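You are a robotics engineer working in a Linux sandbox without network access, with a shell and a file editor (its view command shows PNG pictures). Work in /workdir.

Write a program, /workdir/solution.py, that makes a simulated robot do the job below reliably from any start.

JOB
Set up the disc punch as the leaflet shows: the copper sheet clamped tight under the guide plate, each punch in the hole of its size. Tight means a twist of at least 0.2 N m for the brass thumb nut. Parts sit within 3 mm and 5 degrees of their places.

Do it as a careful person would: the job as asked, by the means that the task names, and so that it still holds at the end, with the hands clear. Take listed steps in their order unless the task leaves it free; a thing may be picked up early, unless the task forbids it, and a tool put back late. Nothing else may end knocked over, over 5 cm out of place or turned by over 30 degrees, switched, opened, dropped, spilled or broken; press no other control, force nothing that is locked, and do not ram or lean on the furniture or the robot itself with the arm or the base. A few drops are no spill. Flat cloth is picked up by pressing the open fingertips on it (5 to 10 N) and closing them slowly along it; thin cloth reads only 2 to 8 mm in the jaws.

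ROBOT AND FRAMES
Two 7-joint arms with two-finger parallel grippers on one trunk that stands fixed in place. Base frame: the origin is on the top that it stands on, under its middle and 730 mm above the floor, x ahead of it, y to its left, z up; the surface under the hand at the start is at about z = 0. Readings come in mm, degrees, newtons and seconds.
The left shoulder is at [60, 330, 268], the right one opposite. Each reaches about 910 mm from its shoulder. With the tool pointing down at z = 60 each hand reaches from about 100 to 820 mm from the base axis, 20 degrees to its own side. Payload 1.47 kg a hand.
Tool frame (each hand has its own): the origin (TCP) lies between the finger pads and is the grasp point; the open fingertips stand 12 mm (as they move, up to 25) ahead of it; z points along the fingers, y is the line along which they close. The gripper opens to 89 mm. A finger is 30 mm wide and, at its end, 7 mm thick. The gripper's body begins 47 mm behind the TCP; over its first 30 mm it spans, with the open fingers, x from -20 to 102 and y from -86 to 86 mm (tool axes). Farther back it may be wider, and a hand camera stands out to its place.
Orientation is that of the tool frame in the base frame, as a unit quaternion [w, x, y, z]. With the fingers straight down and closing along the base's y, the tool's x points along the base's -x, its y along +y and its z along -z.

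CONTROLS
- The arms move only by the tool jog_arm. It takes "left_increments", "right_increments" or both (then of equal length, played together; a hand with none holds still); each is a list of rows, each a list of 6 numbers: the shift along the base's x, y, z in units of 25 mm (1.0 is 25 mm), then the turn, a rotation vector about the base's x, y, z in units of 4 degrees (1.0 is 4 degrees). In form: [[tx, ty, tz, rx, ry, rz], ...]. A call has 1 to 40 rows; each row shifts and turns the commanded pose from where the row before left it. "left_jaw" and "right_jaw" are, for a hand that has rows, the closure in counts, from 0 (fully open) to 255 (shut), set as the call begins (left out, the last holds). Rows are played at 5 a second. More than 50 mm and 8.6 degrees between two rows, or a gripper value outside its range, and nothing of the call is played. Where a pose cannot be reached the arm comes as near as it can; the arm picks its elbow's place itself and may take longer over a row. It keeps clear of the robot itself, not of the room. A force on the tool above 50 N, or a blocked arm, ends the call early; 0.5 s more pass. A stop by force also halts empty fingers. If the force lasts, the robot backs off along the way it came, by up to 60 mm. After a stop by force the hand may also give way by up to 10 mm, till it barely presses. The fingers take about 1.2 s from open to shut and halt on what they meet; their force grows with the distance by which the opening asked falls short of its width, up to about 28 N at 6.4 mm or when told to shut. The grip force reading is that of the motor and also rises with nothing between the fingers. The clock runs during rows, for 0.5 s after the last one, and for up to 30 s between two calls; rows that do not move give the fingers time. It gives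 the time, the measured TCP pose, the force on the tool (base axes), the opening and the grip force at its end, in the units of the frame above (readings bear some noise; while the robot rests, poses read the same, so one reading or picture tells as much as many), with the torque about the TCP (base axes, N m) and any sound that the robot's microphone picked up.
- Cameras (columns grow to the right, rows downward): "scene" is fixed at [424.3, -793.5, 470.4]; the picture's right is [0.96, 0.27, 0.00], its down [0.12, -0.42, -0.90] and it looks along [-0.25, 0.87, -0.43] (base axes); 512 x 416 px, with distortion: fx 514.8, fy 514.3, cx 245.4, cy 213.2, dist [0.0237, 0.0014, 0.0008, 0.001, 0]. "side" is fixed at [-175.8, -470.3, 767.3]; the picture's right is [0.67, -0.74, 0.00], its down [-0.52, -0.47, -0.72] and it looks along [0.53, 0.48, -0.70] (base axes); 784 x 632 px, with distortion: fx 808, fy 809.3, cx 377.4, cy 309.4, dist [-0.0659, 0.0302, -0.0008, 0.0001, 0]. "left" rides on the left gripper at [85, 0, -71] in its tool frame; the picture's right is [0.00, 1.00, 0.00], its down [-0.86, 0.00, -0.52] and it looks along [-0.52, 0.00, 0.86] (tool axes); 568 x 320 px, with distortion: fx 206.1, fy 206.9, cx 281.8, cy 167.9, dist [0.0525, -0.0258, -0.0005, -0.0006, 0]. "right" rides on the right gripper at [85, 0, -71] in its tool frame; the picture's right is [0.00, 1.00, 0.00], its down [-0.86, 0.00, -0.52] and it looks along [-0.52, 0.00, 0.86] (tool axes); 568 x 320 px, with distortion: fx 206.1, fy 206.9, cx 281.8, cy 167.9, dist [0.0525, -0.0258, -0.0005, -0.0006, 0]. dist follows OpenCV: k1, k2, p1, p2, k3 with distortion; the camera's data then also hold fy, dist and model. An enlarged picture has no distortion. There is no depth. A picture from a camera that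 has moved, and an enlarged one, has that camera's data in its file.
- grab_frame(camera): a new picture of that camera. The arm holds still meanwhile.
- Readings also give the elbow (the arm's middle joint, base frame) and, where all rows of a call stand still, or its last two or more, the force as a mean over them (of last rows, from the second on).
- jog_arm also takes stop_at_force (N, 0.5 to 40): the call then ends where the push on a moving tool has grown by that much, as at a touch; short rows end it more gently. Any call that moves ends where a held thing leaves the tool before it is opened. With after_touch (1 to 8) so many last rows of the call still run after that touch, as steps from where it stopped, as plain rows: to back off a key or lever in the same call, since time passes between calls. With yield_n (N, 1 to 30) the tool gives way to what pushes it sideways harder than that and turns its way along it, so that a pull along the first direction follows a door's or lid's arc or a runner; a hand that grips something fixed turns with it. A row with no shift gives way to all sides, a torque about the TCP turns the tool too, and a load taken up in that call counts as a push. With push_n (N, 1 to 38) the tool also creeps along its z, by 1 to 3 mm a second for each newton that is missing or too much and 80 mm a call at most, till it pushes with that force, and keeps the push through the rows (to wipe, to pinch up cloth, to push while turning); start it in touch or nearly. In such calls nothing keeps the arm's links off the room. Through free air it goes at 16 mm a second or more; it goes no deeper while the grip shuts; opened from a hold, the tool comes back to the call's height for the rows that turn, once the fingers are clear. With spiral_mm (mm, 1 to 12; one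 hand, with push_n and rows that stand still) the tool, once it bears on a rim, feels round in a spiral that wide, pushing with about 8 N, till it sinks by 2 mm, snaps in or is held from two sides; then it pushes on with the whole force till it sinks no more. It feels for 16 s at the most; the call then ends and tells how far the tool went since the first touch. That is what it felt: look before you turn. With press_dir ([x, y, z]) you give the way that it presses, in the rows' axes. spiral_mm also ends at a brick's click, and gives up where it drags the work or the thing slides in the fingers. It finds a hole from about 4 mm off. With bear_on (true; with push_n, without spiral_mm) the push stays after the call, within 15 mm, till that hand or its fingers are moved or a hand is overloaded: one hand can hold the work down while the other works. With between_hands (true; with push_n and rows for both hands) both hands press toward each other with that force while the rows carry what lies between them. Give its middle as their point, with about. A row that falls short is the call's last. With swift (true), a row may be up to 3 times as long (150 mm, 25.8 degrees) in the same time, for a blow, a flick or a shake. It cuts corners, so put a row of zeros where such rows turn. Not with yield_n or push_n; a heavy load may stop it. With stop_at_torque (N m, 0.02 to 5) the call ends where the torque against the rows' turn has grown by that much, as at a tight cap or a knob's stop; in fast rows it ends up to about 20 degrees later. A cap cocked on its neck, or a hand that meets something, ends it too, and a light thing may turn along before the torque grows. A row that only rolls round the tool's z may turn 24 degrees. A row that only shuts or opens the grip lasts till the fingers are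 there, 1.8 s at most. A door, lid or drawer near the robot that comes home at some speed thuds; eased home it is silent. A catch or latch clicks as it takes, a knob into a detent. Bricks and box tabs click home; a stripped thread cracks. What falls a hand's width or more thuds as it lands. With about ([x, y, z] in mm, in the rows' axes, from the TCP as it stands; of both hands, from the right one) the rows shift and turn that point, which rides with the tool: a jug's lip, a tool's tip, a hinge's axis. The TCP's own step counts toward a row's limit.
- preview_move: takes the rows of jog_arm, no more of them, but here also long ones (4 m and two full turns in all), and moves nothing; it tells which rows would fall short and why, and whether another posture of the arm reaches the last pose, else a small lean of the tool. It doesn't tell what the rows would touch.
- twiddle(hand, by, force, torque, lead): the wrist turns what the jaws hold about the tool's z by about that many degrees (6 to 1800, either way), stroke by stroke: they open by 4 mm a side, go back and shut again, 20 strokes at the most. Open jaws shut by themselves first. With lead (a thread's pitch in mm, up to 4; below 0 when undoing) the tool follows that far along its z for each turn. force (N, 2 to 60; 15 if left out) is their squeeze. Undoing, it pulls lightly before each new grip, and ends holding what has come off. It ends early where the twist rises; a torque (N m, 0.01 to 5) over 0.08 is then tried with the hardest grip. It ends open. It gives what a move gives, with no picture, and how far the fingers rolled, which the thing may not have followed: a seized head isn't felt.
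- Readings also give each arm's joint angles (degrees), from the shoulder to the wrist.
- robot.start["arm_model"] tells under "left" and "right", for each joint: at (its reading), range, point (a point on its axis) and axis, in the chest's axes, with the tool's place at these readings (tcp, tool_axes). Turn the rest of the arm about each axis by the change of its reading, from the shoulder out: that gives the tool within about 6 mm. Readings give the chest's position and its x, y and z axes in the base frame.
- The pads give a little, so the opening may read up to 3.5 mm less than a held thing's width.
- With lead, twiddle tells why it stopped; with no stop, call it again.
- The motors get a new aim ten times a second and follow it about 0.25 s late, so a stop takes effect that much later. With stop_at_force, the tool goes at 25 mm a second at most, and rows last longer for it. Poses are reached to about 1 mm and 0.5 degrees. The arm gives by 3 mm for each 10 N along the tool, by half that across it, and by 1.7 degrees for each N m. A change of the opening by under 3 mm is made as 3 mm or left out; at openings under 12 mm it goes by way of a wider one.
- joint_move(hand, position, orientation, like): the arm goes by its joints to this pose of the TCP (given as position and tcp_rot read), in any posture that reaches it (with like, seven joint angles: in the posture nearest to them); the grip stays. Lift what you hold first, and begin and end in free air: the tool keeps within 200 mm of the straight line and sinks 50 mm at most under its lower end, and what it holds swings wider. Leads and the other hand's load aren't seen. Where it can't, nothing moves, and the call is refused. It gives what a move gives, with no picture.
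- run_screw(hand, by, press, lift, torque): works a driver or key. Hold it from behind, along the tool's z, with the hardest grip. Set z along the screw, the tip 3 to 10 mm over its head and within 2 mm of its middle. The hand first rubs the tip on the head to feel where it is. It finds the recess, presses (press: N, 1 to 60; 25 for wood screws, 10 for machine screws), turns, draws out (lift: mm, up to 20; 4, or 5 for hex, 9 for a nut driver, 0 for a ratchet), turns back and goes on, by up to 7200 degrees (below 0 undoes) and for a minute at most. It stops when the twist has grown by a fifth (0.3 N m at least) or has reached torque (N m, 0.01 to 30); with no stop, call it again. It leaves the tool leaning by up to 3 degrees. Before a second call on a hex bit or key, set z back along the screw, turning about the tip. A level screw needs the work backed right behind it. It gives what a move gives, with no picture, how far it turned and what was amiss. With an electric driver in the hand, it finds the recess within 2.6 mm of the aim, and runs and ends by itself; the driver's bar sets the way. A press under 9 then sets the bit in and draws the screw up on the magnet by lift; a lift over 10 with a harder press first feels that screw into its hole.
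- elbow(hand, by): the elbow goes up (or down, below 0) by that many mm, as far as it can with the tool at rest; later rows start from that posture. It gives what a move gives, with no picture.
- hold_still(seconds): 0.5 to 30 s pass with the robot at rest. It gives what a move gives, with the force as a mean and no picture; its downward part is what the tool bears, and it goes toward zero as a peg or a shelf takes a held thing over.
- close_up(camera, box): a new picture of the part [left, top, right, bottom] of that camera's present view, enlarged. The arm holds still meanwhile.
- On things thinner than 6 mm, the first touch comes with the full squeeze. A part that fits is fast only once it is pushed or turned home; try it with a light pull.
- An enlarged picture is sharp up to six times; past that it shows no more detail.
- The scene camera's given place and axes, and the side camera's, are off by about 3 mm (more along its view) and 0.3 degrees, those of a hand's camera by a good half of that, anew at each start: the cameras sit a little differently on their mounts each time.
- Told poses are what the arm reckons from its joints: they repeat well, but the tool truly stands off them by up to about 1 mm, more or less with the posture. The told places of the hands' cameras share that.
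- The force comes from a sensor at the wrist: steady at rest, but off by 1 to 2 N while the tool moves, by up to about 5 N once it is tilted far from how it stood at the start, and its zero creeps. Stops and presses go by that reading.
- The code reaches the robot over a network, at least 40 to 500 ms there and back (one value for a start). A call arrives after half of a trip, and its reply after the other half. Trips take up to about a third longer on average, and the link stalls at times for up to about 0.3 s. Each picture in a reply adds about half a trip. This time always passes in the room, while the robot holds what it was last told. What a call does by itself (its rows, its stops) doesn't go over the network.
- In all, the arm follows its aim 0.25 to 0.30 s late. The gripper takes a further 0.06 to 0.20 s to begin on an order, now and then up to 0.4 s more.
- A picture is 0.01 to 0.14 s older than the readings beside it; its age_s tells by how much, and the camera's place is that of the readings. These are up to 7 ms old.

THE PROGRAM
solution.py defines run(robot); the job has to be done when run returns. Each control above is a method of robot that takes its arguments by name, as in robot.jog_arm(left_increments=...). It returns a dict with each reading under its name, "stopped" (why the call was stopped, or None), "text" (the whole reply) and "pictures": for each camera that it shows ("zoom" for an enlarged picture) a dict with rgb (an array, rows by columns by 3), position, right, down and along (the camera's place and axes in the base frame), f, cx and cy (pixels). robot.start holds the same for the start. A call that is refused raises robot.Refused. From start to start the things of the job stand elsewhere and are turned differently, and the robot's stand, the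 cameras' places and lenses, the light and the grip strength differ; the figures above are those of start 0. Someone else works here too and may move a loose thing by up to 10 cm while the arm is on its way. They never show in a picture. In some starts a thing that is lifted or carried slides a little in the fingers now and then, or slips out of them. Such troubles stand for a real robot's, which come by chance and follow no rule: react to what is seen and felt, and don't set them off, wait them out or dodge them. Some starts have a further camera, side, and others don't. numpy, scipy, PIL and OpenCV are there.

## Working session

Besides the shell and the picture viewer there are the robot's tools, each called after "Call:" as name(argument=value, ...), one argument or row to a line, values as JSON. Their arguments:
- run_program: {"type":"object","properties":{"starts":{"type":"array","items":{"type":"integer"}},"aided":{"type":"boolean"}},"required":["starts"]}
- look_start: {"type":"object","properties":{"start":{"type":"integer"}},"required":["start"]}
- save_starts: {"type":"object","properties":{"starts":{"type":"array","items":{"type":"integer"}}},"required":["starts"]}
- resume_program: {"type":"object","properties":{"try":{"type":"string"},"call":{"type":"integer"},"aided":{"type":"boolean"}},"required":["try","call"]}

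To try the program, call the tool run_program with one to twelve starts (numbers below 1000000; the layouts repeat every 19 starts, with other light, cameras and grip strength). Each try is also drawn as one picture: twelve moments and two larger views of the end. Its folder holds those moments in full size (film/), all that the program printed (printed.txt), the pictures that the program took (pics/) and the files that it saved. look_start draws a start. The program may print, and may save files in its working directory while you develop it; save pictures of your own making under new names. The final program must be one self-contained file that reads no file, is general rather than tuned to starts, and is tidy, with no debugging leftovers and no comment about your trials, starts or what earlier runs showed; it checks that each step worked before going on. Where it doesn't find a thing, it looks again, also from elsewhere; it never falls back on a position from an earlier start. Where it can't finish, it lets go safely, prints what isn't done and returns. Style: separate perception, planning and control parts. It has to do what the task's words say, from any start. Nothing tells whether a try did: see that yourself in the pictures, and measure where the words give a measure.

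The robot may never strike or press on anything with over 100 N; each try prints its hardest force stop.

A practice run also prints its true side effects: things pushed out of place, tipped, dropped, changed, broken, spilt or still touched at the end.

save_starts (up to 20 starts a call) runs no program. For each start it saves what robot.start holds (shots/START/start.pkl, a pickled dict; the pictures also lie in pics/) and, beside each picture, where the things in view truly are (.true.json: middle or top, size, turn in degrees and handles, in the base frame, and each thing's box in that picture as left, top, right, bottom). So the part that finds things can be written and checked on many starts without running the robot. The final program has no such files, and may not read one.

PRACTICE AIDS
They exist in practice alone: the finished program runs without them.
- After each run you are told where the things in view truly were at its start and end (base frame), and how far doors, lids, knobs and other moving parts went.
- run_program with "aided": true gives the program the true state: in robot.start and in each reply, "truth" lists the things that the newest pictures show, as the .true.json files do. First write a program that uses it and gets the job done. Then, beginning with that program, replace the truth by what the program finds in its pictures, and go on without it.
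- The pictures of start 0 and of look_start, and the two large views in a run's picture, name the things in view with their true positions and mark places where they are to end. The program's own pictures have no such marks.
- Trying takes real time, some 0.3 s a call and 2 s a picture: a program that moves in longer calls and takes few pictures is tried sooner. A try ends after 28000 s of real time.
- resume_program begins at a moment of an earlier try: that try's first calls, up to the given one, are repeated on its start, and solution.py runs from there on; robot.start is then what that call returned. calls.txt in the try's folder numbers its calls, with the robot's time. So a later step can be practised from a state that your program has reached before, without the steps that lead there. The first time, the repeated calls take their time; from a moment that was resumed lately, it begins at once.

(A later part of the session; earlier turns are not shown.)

Call:
run_program(
  starts=[48,49,50,51,52,53,54,55,56,57],
)

```text
start 48: the program ran to its end; ended at 1338 s after 484 calls; force stops 0; side effects: none; picture: runs/048_start48/film.png
truly, at the start (base frame, mm): copper sheet middle [215.0, 132.0, 17.0], turned -64.0 degrees; guide plate middle [305.0, 175.0, 21.0], turned -64.0 degrees; ten millimetre punch middle [239.0, -220.0, 35.0], turned -97.0 degrees; twelve millimetre punch middle [230.0, -292.0, 35.0], turned -97.0 degrees; fourteen millimetre punch middle [234.0, -256.0, 35.0], turned -97.0 degrees; sixteen millimetre punch middle [229.0, -16.0, 30.0], turned 153.0 degrees; nineteen millimetre punch middle [470.0, -29.0, 30.0], turned -157.0 degrees; twenty-two millimetre punch middle [343.0, -134.0, 30.0], turned -78.0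 degrees; twenty-five millimetre punch middle [402.0, -328.0, 30.0], turned -135.0 degrees; brass thumb nut middle [423.0, 94.0, 9.0], turned -30.0 degrees; brass thumb nut middle [279.0, -6.0, 9.0], turned -86.0 degrees; blue t-shirt middle [388.0, -548.0, 27.0], its own corners (two of the hem, then the upper outer ends) [[437.0, -493.0, 39.0], [438.0, -644.0, 6.0], [292.0, -563.0, 5.0], [420.0, -474.0, 31.0]], the middle of its top edge [433.0, -482.0, 6.0], 25% lying open; punch stand middle [260.0, -241.0, 10.0], turned -97.0 degrees; shirt tray middle [290.0, -556.0, 20.0], turned -90.0 degrees; plate rest middle [260.0, 154.0, 8.0], turned -64.0 degrees; punch leaflet middle [602.0, -73.0, 133.0], turned -92.0 degrees
truly, at the end (base frame, mm): copper sheet middle [418.0, -48.0, 27.0], turned -90.0 degrees; guide plate middle [418.0, -48.0, 33.0], turned -90.0 degrees; ten millimetre punch middle [402.0, -8.0, 57.0], turned 6.0 degrees; twelve millimetre punch middle [403.0, -34.0, 57.0], turned -170.0 degrees; fourteen millimetre punch middle [402.0, -61.0, 57.0], turned -15.0 degrees; sixteen millimetre punch middle [403.0, -89.0, 57.0], turned 106.0 degrees; nineteen millimetre punch middle [430.0, -10.0, 57.0], turned -74.0 degrees; twenty-two millimetre punch middle [430.0, -45.0, 57.0], turned -23.0 degrees; twenty-five millimetre punch middle [430.0, -85.0, 57.0], turned -59.0 degrees; brass thumb nut middle [418.0, 18.0, 47.0], turned -35.0 degrees; brass thumb nut middle [418.0, -114.0, 47.0], turned -104.0 degrees; purple t-shirt middle [197.0, -565.0, 24.0], its own corners (two of the hem, then the upper outer ends) [[152.0, -543.0, 5.0], [184.0, -547.0, 6.0], [135.0, -534.0, 7.0], [227.0, -619.0, 5.0]], the middle of its top edge [204.0, -496.0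, 6.0], 28% lying open; shirt tray middle [290.0, -556.0, 20.0], turned -90.0 degrees; gold end ball middle [290.0, 542.0, 7.0], turned -90.0 degrees; blue t-shirt middle [388.0, -548.0, 27.0], its own corners (two of the hem, then the upper outer ends) [[437.0, -493.0, 39.0], [438.0, -644.0, 6.0], [292.0, -563.0, 5.0], [420.0, -474.0, 31.0]], the middle of its top edge [433.0, -482.0, 6.0], 25% lying open; gold end ball middle [294.0, 484.0, 7.0], turned -90.0 degrees
The disc punch is set up.

start 49: the program ran to its end; ended at 1418 s after 564 calls; force stops 0; side effects: none; picture: runs/048_start49/film.png
truly, at the start (base frame, mm): copper sheet middle [162.0, 174.0, 17.0], turned -82.0 degrees; guide plate middle [261.0, 188.0, 21.0], turned -82.0 degrees; ten millimetre punch middle [203.0, -285.0, 35.0], turned -85.0 degrees; twelve millimetre punch middle [209.0, -357.0, 35.0], turned -85.0 degrees; fourteen millimetre punch middle [206.0, -321.0, 35.0], turned -85.0 degrees; sixteen millimetre punch middle [344.0, -113.0, 30.0], turned -92.0 degrees; nineteen millimetre punch middle [161.0, -51.0, 30.0], turned -96.0 degrees; twenty-two millimetre punch middle [143.0, -276.0, 30.0], turned -152.0 degrees; twenty-five millimetre punch middle [204.0, -167.0, 30.0], turned -25.0 degrees; brass thumb nut middle [83.0, -131.0, 9.0], turned 167.0 degrees; brass thumb nut middle [346.0, -336.0, 9.0], turned -13.0 degrees; punch leaflet middle [482.0, -48.0, 133.0], turned -90.0 degrees; blue t-shirt middle [238.0, -548.0, 27.0], its own corners (two of the hem, then the upper outer ends) [[287.0, -493.0, 39.0], [288.0, -644.0, 6.0], [142.0, -563.0, 5.0], [270.0, -474.0, 31.0]], the middle of its top edge [283.0, -482.0, 6.0], 25% lying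 open; shirt tray middle [140.0, -556.0, 20.0], turned -90.0 degrees; punch stand middle [228.0, -301.0, 10.0], turned -85.0 degrees
truly, at the end (base frame, mm): copper sheet middle [268.0, -48.0, 27.0], turned -90.0 degrees; guide plate middle [268.0, -48.0, 33.0], turned -90.0 degrees; ten millimetre punch middle [252.0, -8.0, 57.0], turned 33.0 degrees; twelve millimetre punch middle [252.0, -33.0, 57.0], turned 60.0 degrees; fourteen millimetre punch middle [252.0, -60.0, 57.0], turned -44.0 degrees; sixteen millimetre punch middle [252.0, -89.0, 57.0], turned -69.0 degrees; nineteen millimetre punch middle [279.0, -10.0, 57.0], turned -91.0 degrees; twenty-two millimetre punch middle [280.0, -45.0, 57.0], turned -110.0 degrees; twenty-five millimetre punch middle [280.0, -84.0, 57.0], turned 1.0 degrees; brass thumb nut middle [268.0, 18.0, 47.0], turned 115.0 degrees; brass thumb nut middle [268.0, -114.0, 47.0], turned 11.0 degrees; blue t-shirt middle [238.0, -548.0, 27.0], its own corners (two of the hem, then the upper outer ends) [[287.0, -493.0, 39.0], [288.0, -644.0, 6.0], [142.0, -563.0, 5.0], [270.0, -474.0, 31.0]], the middle of its top edge [283.0, -482.0, 6.0], 25% lying open; pendant leaflet middle [481.0, 547.0, 133.0], turned -90.0 degrees; shirt tray middle [140.0, -556.0, 20.0], turned -90.0 degrees; silver spacer bead middle [282.0, 412.0, 5.0], turned -90.0 degrees; purple t-shirt middle [47.0, -565.0, 24.0], its own corners (two of the hem, then the upper outer ends) [[2.0, -543.0, 5.0], [34.0, -547.0, 6.0], [-15.0, -534.0, 7.0], [77.0, -619.0, 5.0]], the middle of its top edge [54.0, -496.0, 6.0], 28% lying open
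The disc punch is set up.

start 50: the program ran to its end; ended at 1847 s after 711 calls; force stops 0; side effects: none; picture: runs/048_start50/film.png
truly, at the start (base frame, mm): copper sheet middle [262.0, 185.0, 17.0], turned -91.0 degrees; guide plate middle [362.0, 183.0, 21.0], turned -91.0 degrees; ten millimetre punch middle [239.0, -239.0, 35.0], turned -90.0 degrees; twelve millimetre punch middle [239.0, -311.0, 35.0], turned -90.0 degrees; fourteen millimetre punch middle [239.0, -275.0, 35.0], turned -90.0 degrees; sixteen millimetre punch middle [187.0, 136.0, 30.0], turned -52.0 degrees; nineteen millimetre punch middle [368.0, -136.0, 30.0], turned -13.0 degrees; twenty-two millimetre punch middle [127.0, -246.0, 30.0], turned 68.0 degrees; twenty-five millimetre punch middle [201.0, 69.0, 30.0], turned -47.0 degrees; brass thumb nut middle [175.0, -60.0, 9.0], turned 172.0 degrees; brass thumb nut middle [213.0, -119.0, 9.0], turned 154.0 degrees; punch leaflet middle [521.0, -34.0, 133.0], turned -88.0 degrees; plate rest middle [312.0, 184.0, 8.0], turned -91.0 degrees; punch stand middle [263.0, -257.0, 10.0], turned -90.0 degrees; blue t-shirt middle [288.0, -548.0, 27.0], its own corners (two of the hem, then the upper outer ends) [[337.0, -493.0, 39.0], [338.0, -644.0, 6.0], [192.0, -563.0, 5.0], [320.0, -474.0, 31.0]], the middle of its top edge [333.0, -482.0, 6.0], 25% lying open; blue barrel bead middle [325.0, 353.0, 9.0], turned -90.0 degrees
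truly, at the end (base frame, mm): copper sheet middle [318.0, -49.0, 27.0], turned -90.0 degrees; guide plate middle [318.0, -48.0, 33.0], turned -90.0 degrees; ten millimetre punch middle [302.0, -8.0, 57.0], turned -147.0 degrees; twelve millimetre punch middle [302.0, -33.0, 57.0], turned -141.0 degrees; fourteen millimetre punch middle [302.0, -60.0, 57.0], turned -17.0 degrees; sixteen millimetre punch middle [302.0, -89.0, 57.0], turned -107.0 degrees; nineteen millimetre punch middle [329.0, -10.0, 57.0], turned 120.0 degrees; twenty-two millimetre punch middle [329.0, -45.0, 57.0], turned 108.0 degrees; twenty-five millimetre punch middle [329.0, -84.0, 57.0], turned -45.0 degrees; brass thumb nut middle [318.0, 18.0, 47.0], turned 138.0 degrees; brass thumb nut middle [318.0, -114.0, 47.0], turned 140.0 degrees; blue t-shirt middle [288.0, -548.0, 27.0], its own corners (two of the hem, then the upper outer ends) [[337.0, -493.0, 39.0], [338.0, -644.0, 6.0], [192.0, -563.0, 5.0], [320.0, -474.0, 31.0]], the middle of its top edge [333.0, -482.0, 6.0], 25% lying open; shirt tray middle [190.0, -556.0, 20.0], turned -90.0 degrees; gold end ball middle [190.0, 542.0, 7.0], turned -90.0 degrees; pendant bar middle [343.0, 688.0, 53.0], turned -90.0 degrees; gold end ball middle [194.0, 484.0, 7.0], turned -90.0 degrees
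Setback: the 16 mm punch left the fingers.
Setback: the 16 mm punch left the fingers.
Setback: the 16 mm punch left the fingers.
The disc punch is set up.

start 51: the program ran to its end; ended at 1623 s after 496 calls; force stops 0; side effects: none; picture: runs/048_start51/film.png
truly, at the start (base frame, mm): copper sheet middle [132.0, 65.0, 17.0], turned -79.0 degrees; guide plate middle [230.0, 84.0, 21.0], turned -79.0 degrees; ten millimetre punch middle [265.0, -342.0, 35.0], turned -66.0 degrees; twelve millimetre punch middle [295.0, -407.0, 35.0], turned -66.0 degrees; fourteen millimetre punch middle [280.0, -375.0, 35.0], turned -66.0 degrees; sixteen millimetre punch middle [120.0, -261.0, 30.0], turned -62.0 degrees; nineteen millimetre punch middle [172.0, -446.0, 30.0], turned -130.0 degrees; twenty-two millimetre punch middle [165.0, -205.0, 30.0], turned 80.0 degrees; twenty-five millimetre punch middle [337.0, -67.0, 30.0], turned -170.0 degrees; brass thumb nut middle [39.0, -98.0, 9.0], turned -167.0 degrees; brass thumb nut middle [163.0, -127.0, 9.0], turned 96.0 degrees; punch leaflet middle [482.0, -148.0, 133.0], turned -90.0 degrees; purple t-shirt middle [46.0, -665.0, 24.0], its own corners (two of the hem, then the upper outer ends) [[2.0, -643.0, 5.0], [34.0, -647.0, 6.0], [-16.0, -634.0, 7.0], [77.0, -719.0, 5.0]], the middle of its top edge [54.0, -596.0, 6.0], 28% lying open; shirt tray middle [140.0, -656.0, 20.0], turned -90.0 degrees; blue t-shirt middle [238.0, -648.0, 27.0], its own corners (two of the hem, then the upper outer ends) [[286.0, -593.0, 39.0], [288.0, -744.0, 6.0], [142.0, -663.0, 5.0], [269.0, -574.0, 31.0]], the middle of its top edge [283.0, -582.0, 6.0], 25% lying open; plate rest middle [181.0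, 75.0, 8.0], turned -79.0 degrees
truly, at the end (base frame, mm): copper sheet middle [267.0, -148.0, 27.0], turned -90.0 degrees; guide plate middle [268.0, -149.0, 33.0], turned -90.0 degrees; ten millimetre punch middle [252.0, -108.0, 57.0], turned -92.0 degrees; twelve millimetre punch middle [252.0, -133.0, 57.0], turned 88.0 degrees; fourteen millimetre punch middle [252.0, -160.0, 57.0], turned 141.0 degrees; sixteen millimetre punch middle [252.0, -189.0, 57.0], turned 24.0 degrees; nineteen millimetre punch middle [279.0, -110.0, 57.0], turned 6.0 degrees; twenty-two millimetre punch middle [280.0, -146.0, 57.0], turned 119.0 degrees; twenty-five millimetre punch middle [279.0, -185.0, 57.0], turned -139.0 degrees; brass thumb nut middle [268.0, -214.0, 47.0], turned -144.0 degrees; brass thumb nut middle [268.0, -82.0, 47.0], turned 49.0 degrees; blue t-shirt middle [238.0, -648.0, 27.0], its own corners (two of the hem, then the upper outer ends) [[286.0, -593.0, 39.0], [288.0, -744.0, 6.0], [142.0, -663.0, 5.0], [269.0, -574.0, 31.0]], the middle of its top edge [283.0, -582.0, 6.0], 25% lying open; pendant leaflet middle [482.0, 446.0, 133.0], turned -90.0 degrees; shirt tray middle [140.0, -656.0, 20.0], turned -90.0 degrees; purple t-shirt middle [46.0, -665.0, 24.0], its own corners (two of the hem, then the upper outer ends) [[2.0, -643.0, 5.0], [34.0, -647.0, 6.0], [-16.0, -634.0, 7.0], [77.0, -719.0, 5.0]], the middle of its top edge [54.0, -596.0, 6.0], 28% lying open; gold end ball middle [144.0, 384.0, 7.0], turned -90.0 degrees
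The disc punch is set up.

start 52: the program ran to its end; ended at 1465 s after 552 calls; force stops 0; side effects: none; picture: runs/048_start52/film.png
truly, at the start (base frame, mm): copper sheet middle [307.0, 224.0, 17.0], turned -101.0 degrees; guide plate middle [406.0, 206.0, 21.0], turned -101.0 degrees; ten millimetre punch middle [370.0, -251.0, 35.0], turned -87.0 degrees; twelve millimetre punch middle [374.0, -323.0, 35.0], turned -87.0 degrees; fourteen millimetre punch middle [372.0, -287.0, 35.0], turned -87.0 degrees; sixteen millimetre punch middle [516.0, -260.0, 30.0], turned -34.0 degrees; nineteen millimetre punch middle [571.0, -226.0, 30.0], turned -73.0 degrees; twenty-two millimetre punch middle [185.0, -230.0, 30.0], turned 70.0 degrees; twenty-five millimetre punch middle [283.0, -189.0, 30.0], turned 135.0 degrees; brass thumb nut middle [294.0, 46.0, 9.0], turned 150.0 degrees; brass thumb nut middle [299.0, -328.0, 9.0], turned -55.0 degrees; punch leaflet middle [572.0, 42.0, 133.0], turned -89.0 degrees; blue t-shirt middle [388.0, -548.0, 27.0], its own corners (two of the hem, then the upper outer ends) [[437.0, -493.0, 39.0], [438.0, -644.0, 6.0], [292.0, -563.0, 5.0], [420.0, -474.0, 31.0]], the middle of its top edge [433.0, -482.0, 6.0], 25% lying open; shirt tray middle [290.0, -556.0, 20.0], turned -90.0 degrees; punch stand middle [395.0, -268.0, 10.0], turned -87.0 degrees; purple t-shirt middle [197.0, -565.0, 24.0], its own corners (two of the hem, then the upper outer ends) [[152.0, -543.0, 5.0], [184.0, -547.0, 6.0], [135.0, -534.0, 7.0], [227.0, -619.0, 5.0]], the middle of its top edge [204.0, -496.0, 6.0], 28% lying open
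truly, at the end (base frame, mm): copper sheet middle [419.0, -49.0, 27.0], turned -90.0 degrees; guide plate middle [418.0, -48.0, 33.0], turned -90.0 degrees; ten millimetre punch middle [402.0, -8.0, 57.0], turned -146.0 degrees; twelve millimetre punch middle [402.0, -34.0, 57.0], turned -163.0 degrees; fourteen millimetre punch middle [402.0, -60.0, 57.0], turned -35.0 degrees; sixteen millimetre punch middle [402.0, -89.0, 57.0], turned -43.0 degrees; nineteen millimetre punch middle [430.0, -10.0, 57.0], turned 121.0 degrees; twenty-two millimetre punch middle [430.0, -46.0, 57.0], turned 160.0 degrees; twenty-five millimetre punch middle [430.0, -84.0, 57.0], turned 178.0 degrees; brass thumb nut middle [418.0, 18.0, 47.0], turned 77.0 degrees; brass thumb nut middle [418.0, -114.0, 47.0], turned -76.0 degrees; purple t-shirt middle [197.0, -565.0, 24.0], its own corners (two of the hem, then the upper outer ends) [[152.0, -543.0, 5.0], [184.0, -547.0, 6.0], [135.0, -534.0, 7.0], [227.0, -619.0, 5.0]], the middle of its top edge [204.0, -496.0, 6.0], 28% lying open; shirt tray middle [290.0, -556.0, 20.0], turned -90.0 degrees; gold end ball middle [290.0, 542.0, 7.0], turned -90.0 degrees; blue t-shirt middle [388.0, -548.0, 27.0], its own corners (two of the hem, then the upper outer ends) [[437.0, -493.0, 39.0], [438.0, -644.0, 6.0], [292.0, -563.0, 5.0], [420.0, -474.0, 31.0]], the middle of its top edge [433.0, -482.0, 6.0], 25% lying open; gold end ball middle [294.0, 484.0, 7.0], turned -90.0 degrees
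Setback: the 22 mm punch left the fingers.
The disc punch is set up.

start 53: the program ran to its end; ended at 1284 s after 483 calls; force stops 0; side effects: none; picture: runs/048_start53/film.png
truly, at the start (base frame, mm): copper sheet middle [240.0, 156.0, 17.0], turned -89.0 degrees; guide plate middle [340.0, 158.0, 21.0], turned -89.0 degrees; ten millimetre punch middle [368.0, -248.0, 35.0], turned -88.0 degrees; twelve millimetre punch middle [370.0, -320.0, 35.0], turned -88.0 degrees; fourteen millimetre punch middle [369.0, -284.0, 35.0], turned -88.0 degrees; sixteen millimetre punch middle [241.0, 5.0, 30.0], turned 178.0 degrees; nineteen millimetre punch middle [198.0, -351.0, 30.0], turned 131.0 degrees; twenty-two millimetre punch middle [477.0, -177.0, 30.0], turned 83.0 degrees; twenty-five millimetre punch middle [479.0, -310.0, 30.0], turned 180.0 degrees; brass thumb nut middle [342.0, 27.0, 9.0], turned 106.0 degrees; brass thumb nut middle [255.0, -330.0, 9.0], turned 86.0 degrees; blue t-shirt middle [388.0, -548.0, 27.0], its own corners (two of the hem, then the upper outer ends) [[436.0, -493.0, 39.0], [438.0, -644.0, 6.0], [292.0, -563.0, 5.0], [419.0, -474.0, 31.0]], the middle of its top edge [433.0, -482.0, 6.0], 25% lying open; shirt tray middle [290.0, -556.0, 20.0], turned -90.0 degrees; punch leaflet middle [632.0, -48.0, 133.0], turned -90.0 degrees; purple t-shirt middle [196.0, -565.0, 24.0], its own corners (two of the hem, then the upper outer ends) [[152.0, -543.0, 5.0], [184.0, -547.0, 6.0], [134.0, -534.0, 7.0], [227.0, -619.0, 5.0]], the middle of its top edge [204.0, -496.0, 6.0], 28% lying open; plate rest middle [290.0, 157.0, 8.0], turned -89.0 degrees
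truly, at the end (base frame, mm): copper sheet middle [418.0, -49.0, 27.0], turned -90.0 degrees; guide plate middle [418.0, -49.0, 33.0], turned -90.0 degrees; ten millimetre punch middle [402.0, -8.0, 57.0], turned -149.0 degrees; twelve millimetre punch middle [402.0, -34.0, 57.0], turned -165.0 degrees; fourteen millimetre punch middle [402.0, -61.0, 57.0], turned 159.0 degrees; sixteen millimetre punch middle [402.0, -89.0, 57.0], turned 134.0 degrees; nineteen millimetre punch middle [429.0, -11.0, 57.0], turned -131.0 degrees; twenty-two millimetre punch middle [430.0, -45.0, 57.0], turned 138.0 degrees; twenty-five millimetre punch middle [430.0, -85.0, 57.0], turned -108.0 degrees; brass thumb nut middle [418.0, 18.0, 47.0], turned 22.0 degrees; brass thumb nut middle [418.0, -114.0, 47.0], turned 29.0 degrees; purple t-shirt middle [196.0, -565.0, 24.0], its own corners (two of the hem, then the upper outer ends) [[152.0, -543.0, 5.0], [184.0, -547.0, 6.0], [134.0, -534.0, 7.0], [227.0, -619.0, 5.0]], the middle of its top edge [204.0, -496.0, 6.0], 28% lying open; shirt tray middle [290.0, -556.0, 20.0], turned -90.0 degrees; gold end ball middle [290.0, 542.0, 7.0], turned -90.0 degrees; blue t-shirt middle [388.0, -548.0, 27.0], its own corners (two of the hem, then the upper outer ends) [[436.0, -493.0, 39.0], [438.0, -644.0, 6.0], [292.0, -563.0, 5.0], [419.0, -474.0, 31.0]], the middle of its top edge [433.0, -482.0, 6.0], 25% lying open; gold end ball middle [294.0, 484.0, 7.0], turned -90.0 degrees
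The disc punch is set up.

start 54: the program ran to its end; ended at 1954 s after 873 calls; force stops 0; side effects: none; picture: runs/048_start54/film.png
truly, at the start (base frame, mm): copper sheet middle [360.0, 147.0, 17.0], turned -94.0 degrees; guide plate middle [460.0, 141.0, 21.0], turned -94.0 degrees; ten millimetre punch middle [426.0, -315.0, 35.0], turned -81.0 degrees; twelve millimetre punch middle [437.0, -387.0, 35.0], turned -81.0 degrees; fourteen millimetre punch middle [431.0, -351.0, 35.0], turned -81.0 degrees; sixteen millimetre punch middle [403.0, 27.0, 30.0], turned 29.0 degrees; nineteen millimetre punch middle [366.0, -354.0, 30.0], turned -123.0 degrees; twenty-two millimetre punch middle [316.0, 22.0, 30.0], turned 13.0 degrees; twenty-five millimetre punch middle [183.0, -91.0, 30.0], turned -66.0 degrees; brass thumb nut middle [253.0, -165.0, 9.0], turned -140.0 degrees; brass thumb nut middle [295.0, -40.0, 9.0], turned 150.0 degrees; punch leaflet middle [632.0, -98.0, 133.0], turned -90.0 degrees; plate rest middle [410.0, 144.0, 8.0], turned -94.0 degrees; blue t-shirt middle [388.0, -598.0, 27.0], its own corners (two of the hem, then the upper outer ends) [[437.0, -543.0, 39.0], [438.0, -694.0, 6.0], [292.0, -613.0, 5.0], [420.0, -524.0, 31.0]], the middle of its top edge [433.0, -532.0, 6.0], 25% lying open; punch stand middle [452.0, -329.0, 10.0], turned -81.0 degrees; shirt tray middle [290.0, -606.0, 20.0], turned -90.0 degrees
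truly, at the end (base frame, mm): copper sheet middle [417.0, -98.0, 27.0], turned -90.0 degrees; guide plate middle [418.0, -98.0, 33.0], turned -90.0 degrees; ten millimetre punch middle [426.0, -315.0, 35.0], turned -81.0 degrees; twelve millimetre punch middle [402.0, -83.0, 57.0], turned -88.0 degrees; fourteen millimetre punch middle [402.0, -110.0, 57.0], turned -33.0 degrees; sixteen millimetre punch middle [402.0, -138.0, 57.0], turned -20.0 degrees; nineteen millimetre punch middle [429.0, -60.0, 57.0], turned -13.0 degrees; twenty-two millimetre punch middle [430.0, -95.0, 57.0], turned 47.0 degrees; twenty-five millimetre punch middle [430.0, -134.0, 57.0], turned -53.0 degrees; brass thumb nut middle [418.0, -164.0, 47.0], turned -173.0 degrees; brass thumb nut middle [418.0, -32.0, 47.0], turned 92.0 degrees; purple t-shirt middle [197.0, -615.0, 24.0], its own corners (two of the hem, then the upper outer ends) [[152.0, -593.0, 5.0], [184.0, -597.0, 6.0], [135.0, -584.0, 7.0], [227.0, -669.0, 5.0]], the middle of its top edge [204.0, -546.0, 6.0], 28% lying open; shirt tray middle [290.0, -606.0, 20.0], turned -90.0 degrees; blue t-shirt middle [388.0, -598.0, 27.0], its own corners (two of the hem, then the upper outer ends) [[437.0, -543.0, 39.0], [438.0, -694.0, 6.0], [292.0, -613.0, 5.0], [420.0, -524.0, 31.0]], the middle of its top edge [433.0, -532.0, 6.0], 25% lying open; gold end ball middle [294.0, 434.0, 7.0], turned -90.0 degrees; pendant bar middle [443.0, 638.0, 53.0], turned -90.0 degrees
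Setback: the 12 mm punch doesn't show in its place.
Stopped, since the 12 mm punch can't be found. Not done: put on the 12 mm punch, put on the 10 mm punch.

start 55: the program ran to its end; ended at 1177 s after 475 calls; force stops 0; side effects: none; picture: runs/048_start55/film.png
truly, at the start (base frame, mm): copper sheet middle [309.0, 145.0, 17.0], turned -73.0 degrees; guide plate middle [405.0, 173.0, 21.0], turned -73.0 degrees; ten millimetre punch middle [347.0, -252.0, 35.0], turned -85.0 degrees; twelve millimetre punch middle [354.0, -324.0, 35.0], turned -85.0 degrees; fourteen millimetre punch middle [350.0, -288.0, 35.0], turned -85.0 degrees; sixteen millimetre punch middle [311.0, -38.0, 30.0], turned -60.0 degrees; nineteen millimetre punch middle [464.0, -197.0, 30.0], turned 123.0 degrees; twenty-two millimetre punch middle [331.0, 21.0, 30.0], turned -158.0 degrees; twenty-five millimetre punch middle [320.0, -107.0, 30.0], turned -41.0 degrees; brass thumb nut middle [132.0, 50.0, 9.0], turned -108.0 degrees; brass thumb nut middle [229.0, -254.0, 9.0], turned 35.0 degrees; blue t-shirt middle [388.0, -548.0, 27.0], its own corners (two of the hem, then the upper outer ends) [[437.0, -493.0, 39.0], [438.0, -644.0, 6.0], [292.0, -563.0, 5.0], [420.0, -474.0, 31.0]], the middle of its top edge [433.0, -482.0, 6.0], 25% lying open; punch leaflet middle [597.0, -107.0, 133.0], turned -92.0 degrees; shirt tray middle [290.0, -556.0, 20.0], turned -90.0 degrees; plate rest middle [357.0, 159.0, 8.0], turned -73.0 degrees; punch stand middle [373.0, -268.0, 10.0], turned -85.0 degrees
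truly, at the end (base frame, mm): copper sheet middle [418.0, -48.0, 27.0], turned -90.0 degrees; guide plate middle [418.0, -48.0, 33.0], turned -90.0 degrees; ten millimetre punch middle [402.0, -8.0, 57.0], turned -144.0 degrees; twelve millimetre punch middle [402.0, -33.0, 57.0], turned -161.0 degrees; fourteen millimetre punch middle [402.0, -60.0, 57.0], turned -33.0 degrees; sixteen millimetre punch middle [402.0, -88.0, 57.0], turned -94.0 degrees; nineteen millimetre punch middle [429.0, -10.0, 57.0], turned 180.0 degrees; twenty-two millimetre punch middle [429.0, -45.0, 57.0], turned -124.0 degrees; twenty-five millimetre punch middle [429.0, -84.0, 57.0], turned -22.0 degrees; brass thumb nut middle [418.0, 18.0, 47.0], turned -114.0 degrees; brass thumb nut middle [418.0, -114.0, 47.0], turned 1.0 degrees; purple t-shirt middle [197.0, -565.0, 24.0], its own corners (two of the hem, then the upper outer ends) [[152.0, -543.0, 5.0], [184.0, -547.0, 6.0], [135.0, -534.0, 7.0], [227.0, -619.0, 5.0]], the middle of its top edge [204.0, -496.0, 6.0], 28% lying open; shirt tray middle [290.0, -556.0, 20.0], turned -90.0 degrees; gold end ball middle [290.0, 542.0, 7.0], turned -90.0 degrees; blue t-shirt middle [388.0, -548.0, 27.0], its own corners (two of the hem, then the upper outer ends) [[437.0, -493.0, 39.0], [438.0, -644.0, 6.0], [292.0, -563.0, 5.0], [420.0, -474.0, 31.0]], the middle of its top edge [433.0, -482.0, 6.0], 25% lying open; gold end ball middle [294.0, 484.0, 7.0], turned -90.0 degrees
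The disc punch is set up.

start 56: the program ran to its end; ended at 1255 s after 464 calls; force stops 0; side effects: none; picture: runs/048_start56/film.png
truly, at the start (base frame, mm): copper sheet middle [335.0, 124.0, 17.0], turned -94.0 degrees; guide plate middle [434.0, 117.0, 21.0], turned -94.0 degrees; ten millimetre punch middle [313.0, -216.0, 35.0], turned -102.0 degrees; twelve millimetre punch middle [299.0, -286.0, 35.0], turned -102.0 degrees; fourteen millimetre punch middle [306.0, -251.0, 35.0], turned -102.0 degrees; sixteen millimetre punch middle [205.0, -341.0, 30.0], turned -39.0 degrees; nineteen millimetre punch middle [498.0, -364.0, 30.0], turned -112.0 degrees; twenty-two millimetre punch middle [556.0, -336.0, 30.0], turned -67.0 degrees; twenty-five millimetre punch middle [369.0, -75.0, 30.0], turned 113.0 degrees; brass thumb nut middle [273.0, -45.0, 9.0], turned 20.0 degrees; brass thumb nut middle [134.0, 22.0, 9.0], turned -59.0 degrees; punch stand middle [333.0, -238.0, 10.0], turned -102.0 degrees; punch leaflet middle [609.0, 1.0, 133.0], turned -97.0 degrees; plate rest middle [385.0, 121.0, 8.0], turned -94.0 degrees; blue t-shirt middle [388.0, -548.0, 27.0], its own corners (two of the hem, then the upper outer ends) [[436.0, -493.0, 39.0], [438.0, -644.0, 6.0], [292.0, -563.0, 5.0], [419.0, -474.0, 31.0]], the middle of its top edge [433.0, -482.0, 6.0], 25% lying open; shirt tray middle [290.0, -556.0, 20.0], turned -90.0 degrees
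truly, at the end (base frame, mm): copper sheet middle [419.0, -48.0, 27.0], turned -90.0 degrees; guide plate middle [418.0, -48.0, 33.0], turned -90.0 degrees; ten millimetre punch middle [402.0, -8.0, 57.0], turned -157.0 degrees; twelve millimetre punch middle [402.0, -33.0, 57.0], turned -173.0 degrees; fourteen millimetre punch middle [402.0, -61.0, 57.0], turned 158.0 degrees; sixteen millimetre punch middle [402.0, -89.0, 57.0], turned -20.0 degrees; nineteen millimetre punch middle [429.0, -10.0, 57.0], turned -2.0 degrees; twenty-two millimetre punch middle [430.0, -45.0, 57.0], turned 24.0 degrees; twenty-five millimetre punch middle [429.0, -84.0, 57.0], turned -167.0 degrees; brass thumb nut middle [418.0, 18.0, 47.0], turned -11.0 degrees; brass thumb nut middle [418.0, -114.0, 47.0], turned -159.0 degrees; purple t-shirt middle [196.0, -565.0, 24.0], its own corners (two of the hem, then the upper outer ends) [[152.0, -543.0, 5.0], [184.0, -547.0, 6.0], [134.0, -534.0, 7.0], [227.0, -619.0, 5.0]], the middle of its top edge [204.0, -496.0, 6.0], 28% lying open; shirt tray middle [290.0, -556.0, 20.0], turned -90.0 degrees; gold end ball middle [290.0, 542.0, 7.0], turned -90.0 degrees; blue t-shirt middle [388.0, -548.0, 27.0], its own corners (two of the hem, then the upper outer ends) [[436.0, -493.0, 39.0], [438.0, -644.0, 6.0], [292.0, -563.0, 5.0], [419.0, -474.0, 31.0]], the middle of its top edge [433.0, -482.0, 6.0], 25% lying open; gold end ball middle [294.0, 484.0, 7.0], turned -90.0 degrees
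The disc punch is set up.

start 57: the program ran to its end; ended at 1562 s after 575 calls; force stops 0; side effects: none; picture: runs/048_start57/film.png
truly, at the start (base frame, mm): copper sheet middle [225.0, 176.0, 17.0], turned -111.0 degrees; guide plate middle [318.0, 140.0, 21.0], turned -111.0 degrees; ten millimetre punch middle [283.0, -295.0, 35.0], turned -102.0 degrees; twelve millimetre punch middle [267.0, -365.0, 35.0], turned -102.0 degrees; fourteen millimetre punch middle [275.0, -330.0, 35.0], turned -102.0 degrees; sixteen millimetre punch middle [199.0, -30.0, 30.0], turned -5.0 degrees; nineteen millimetre punch middle [227.0, -77.0, 30.0], turned -67.0 degrees; twenty-two millimetre punch middle [349.0, 20.0, 30.0], turned -137.0 degrees; twenty-five millimetre punch middle [402.0, -153.0, 30.0], turned 17.0 degrees; brass thumb nut middle [244.0, 17.0, 9.0], turned 138.0 degrees; brass thumb nut middle [402.0, 156.0, 9.0], turned -3.0 degrees; punch stand middle [302.0, -318.0, 10.0], turned -102.0 degrees; punch leaflet middle [532.0, -98.0, 133.0], turned -90.0 degrees; plate rest middle [271.0, 158.0, 8.0], turned -111.0 degrees; blue t-shirt middle [288.0, -598.0, 27.0], its own corners (two of the hem, then the upper outer ends) [[337.0, -543.0, 39.0], [338.0, -694.0, 6.0], [192.0, -613.0, 5.0], [320.0, -524.0, 31.0]], the middle of its top edge [333.0, -532.0, 6.0], 25% lying open; blue barrel bead middle [325.0, 303.0, 9.0], turned -90.0 degrees
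truly, at the end (base frame, mm): copper sheet middle [318.0, -98.0, 27.0], turned -90.0 degrees; guide plate middle [318.0, -98.0, 33.0], turned -90.0 degrees; ten millimetre punch middle [302.0, -57.0, 57.0], turned 23.0 degrees; twelve millimetre punch middle [302.0, -83.0, 57.0], turned -107.0 degrees; fourteen millimetre punch middle [302.0, -111.0, 57.0], turned -5.0 degrees; sixteen millimetre punch middle [301.0, -139.0, 57.0], turned -55.0 degrees; nineteen millimetre punch middle [329.0, -60.0, 57.0], turned -79.0 degrees; twenty-two millimetre punch middle [329.0, -96.0, 57.0], turned -150.0 degrees; twenty-five millimetre punch middle [329.0, -134.0, 57.0], turned 35.0 degrees; brass thumb nut middle [318.0, -32.0, 47.0], turned 130.0 degrees; brass thumb nut middle [318.0, -164.0, 47.0], turned 179.0 degrees; blue t-shirt middle [288.0, -598.0, 27.0], its own corners (two of the hem, then the upper outer ends) [[337.0, -543.0, 39.0], [338.0, -694.0, 6.0], [192.0, -613.0, 5.0], [320.0, -524.0, 31.0]], the middle of its top edge [333.0, -532.0, 6.0], 25% lying open; pendant bar middle [343.0, 638.0, 53.0], turned -90.0 degrees; pendant bar middle [343.0, 686.0, 53.0], turned -90.0 degrees; shirt tray middle [190.0, -606.0, 20.0], turned -90.0 degrees; gold end ball middle [190.0, 492.0, 7.0], turned -90.0 degrees
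Setback: the thumb nut is no longer where it was.
The disc punch is set up.
```

```bash
cd /workdir && ls && wc -l src/*.py solution.py && ls tries 2>/dev/null | tail -20
```

```text
__pycache__
dev
pics
runs
shots
solution.py
src
start0
v
   113 src/00_head.py
   204 src/10_kit.py
   322 src/20_see.py
   193 src/30_find.py
   500 src/40_plan.py
   165 src/50_arm.py
   519 src/60_job.py
  2016 solution.py
  4032 total
```

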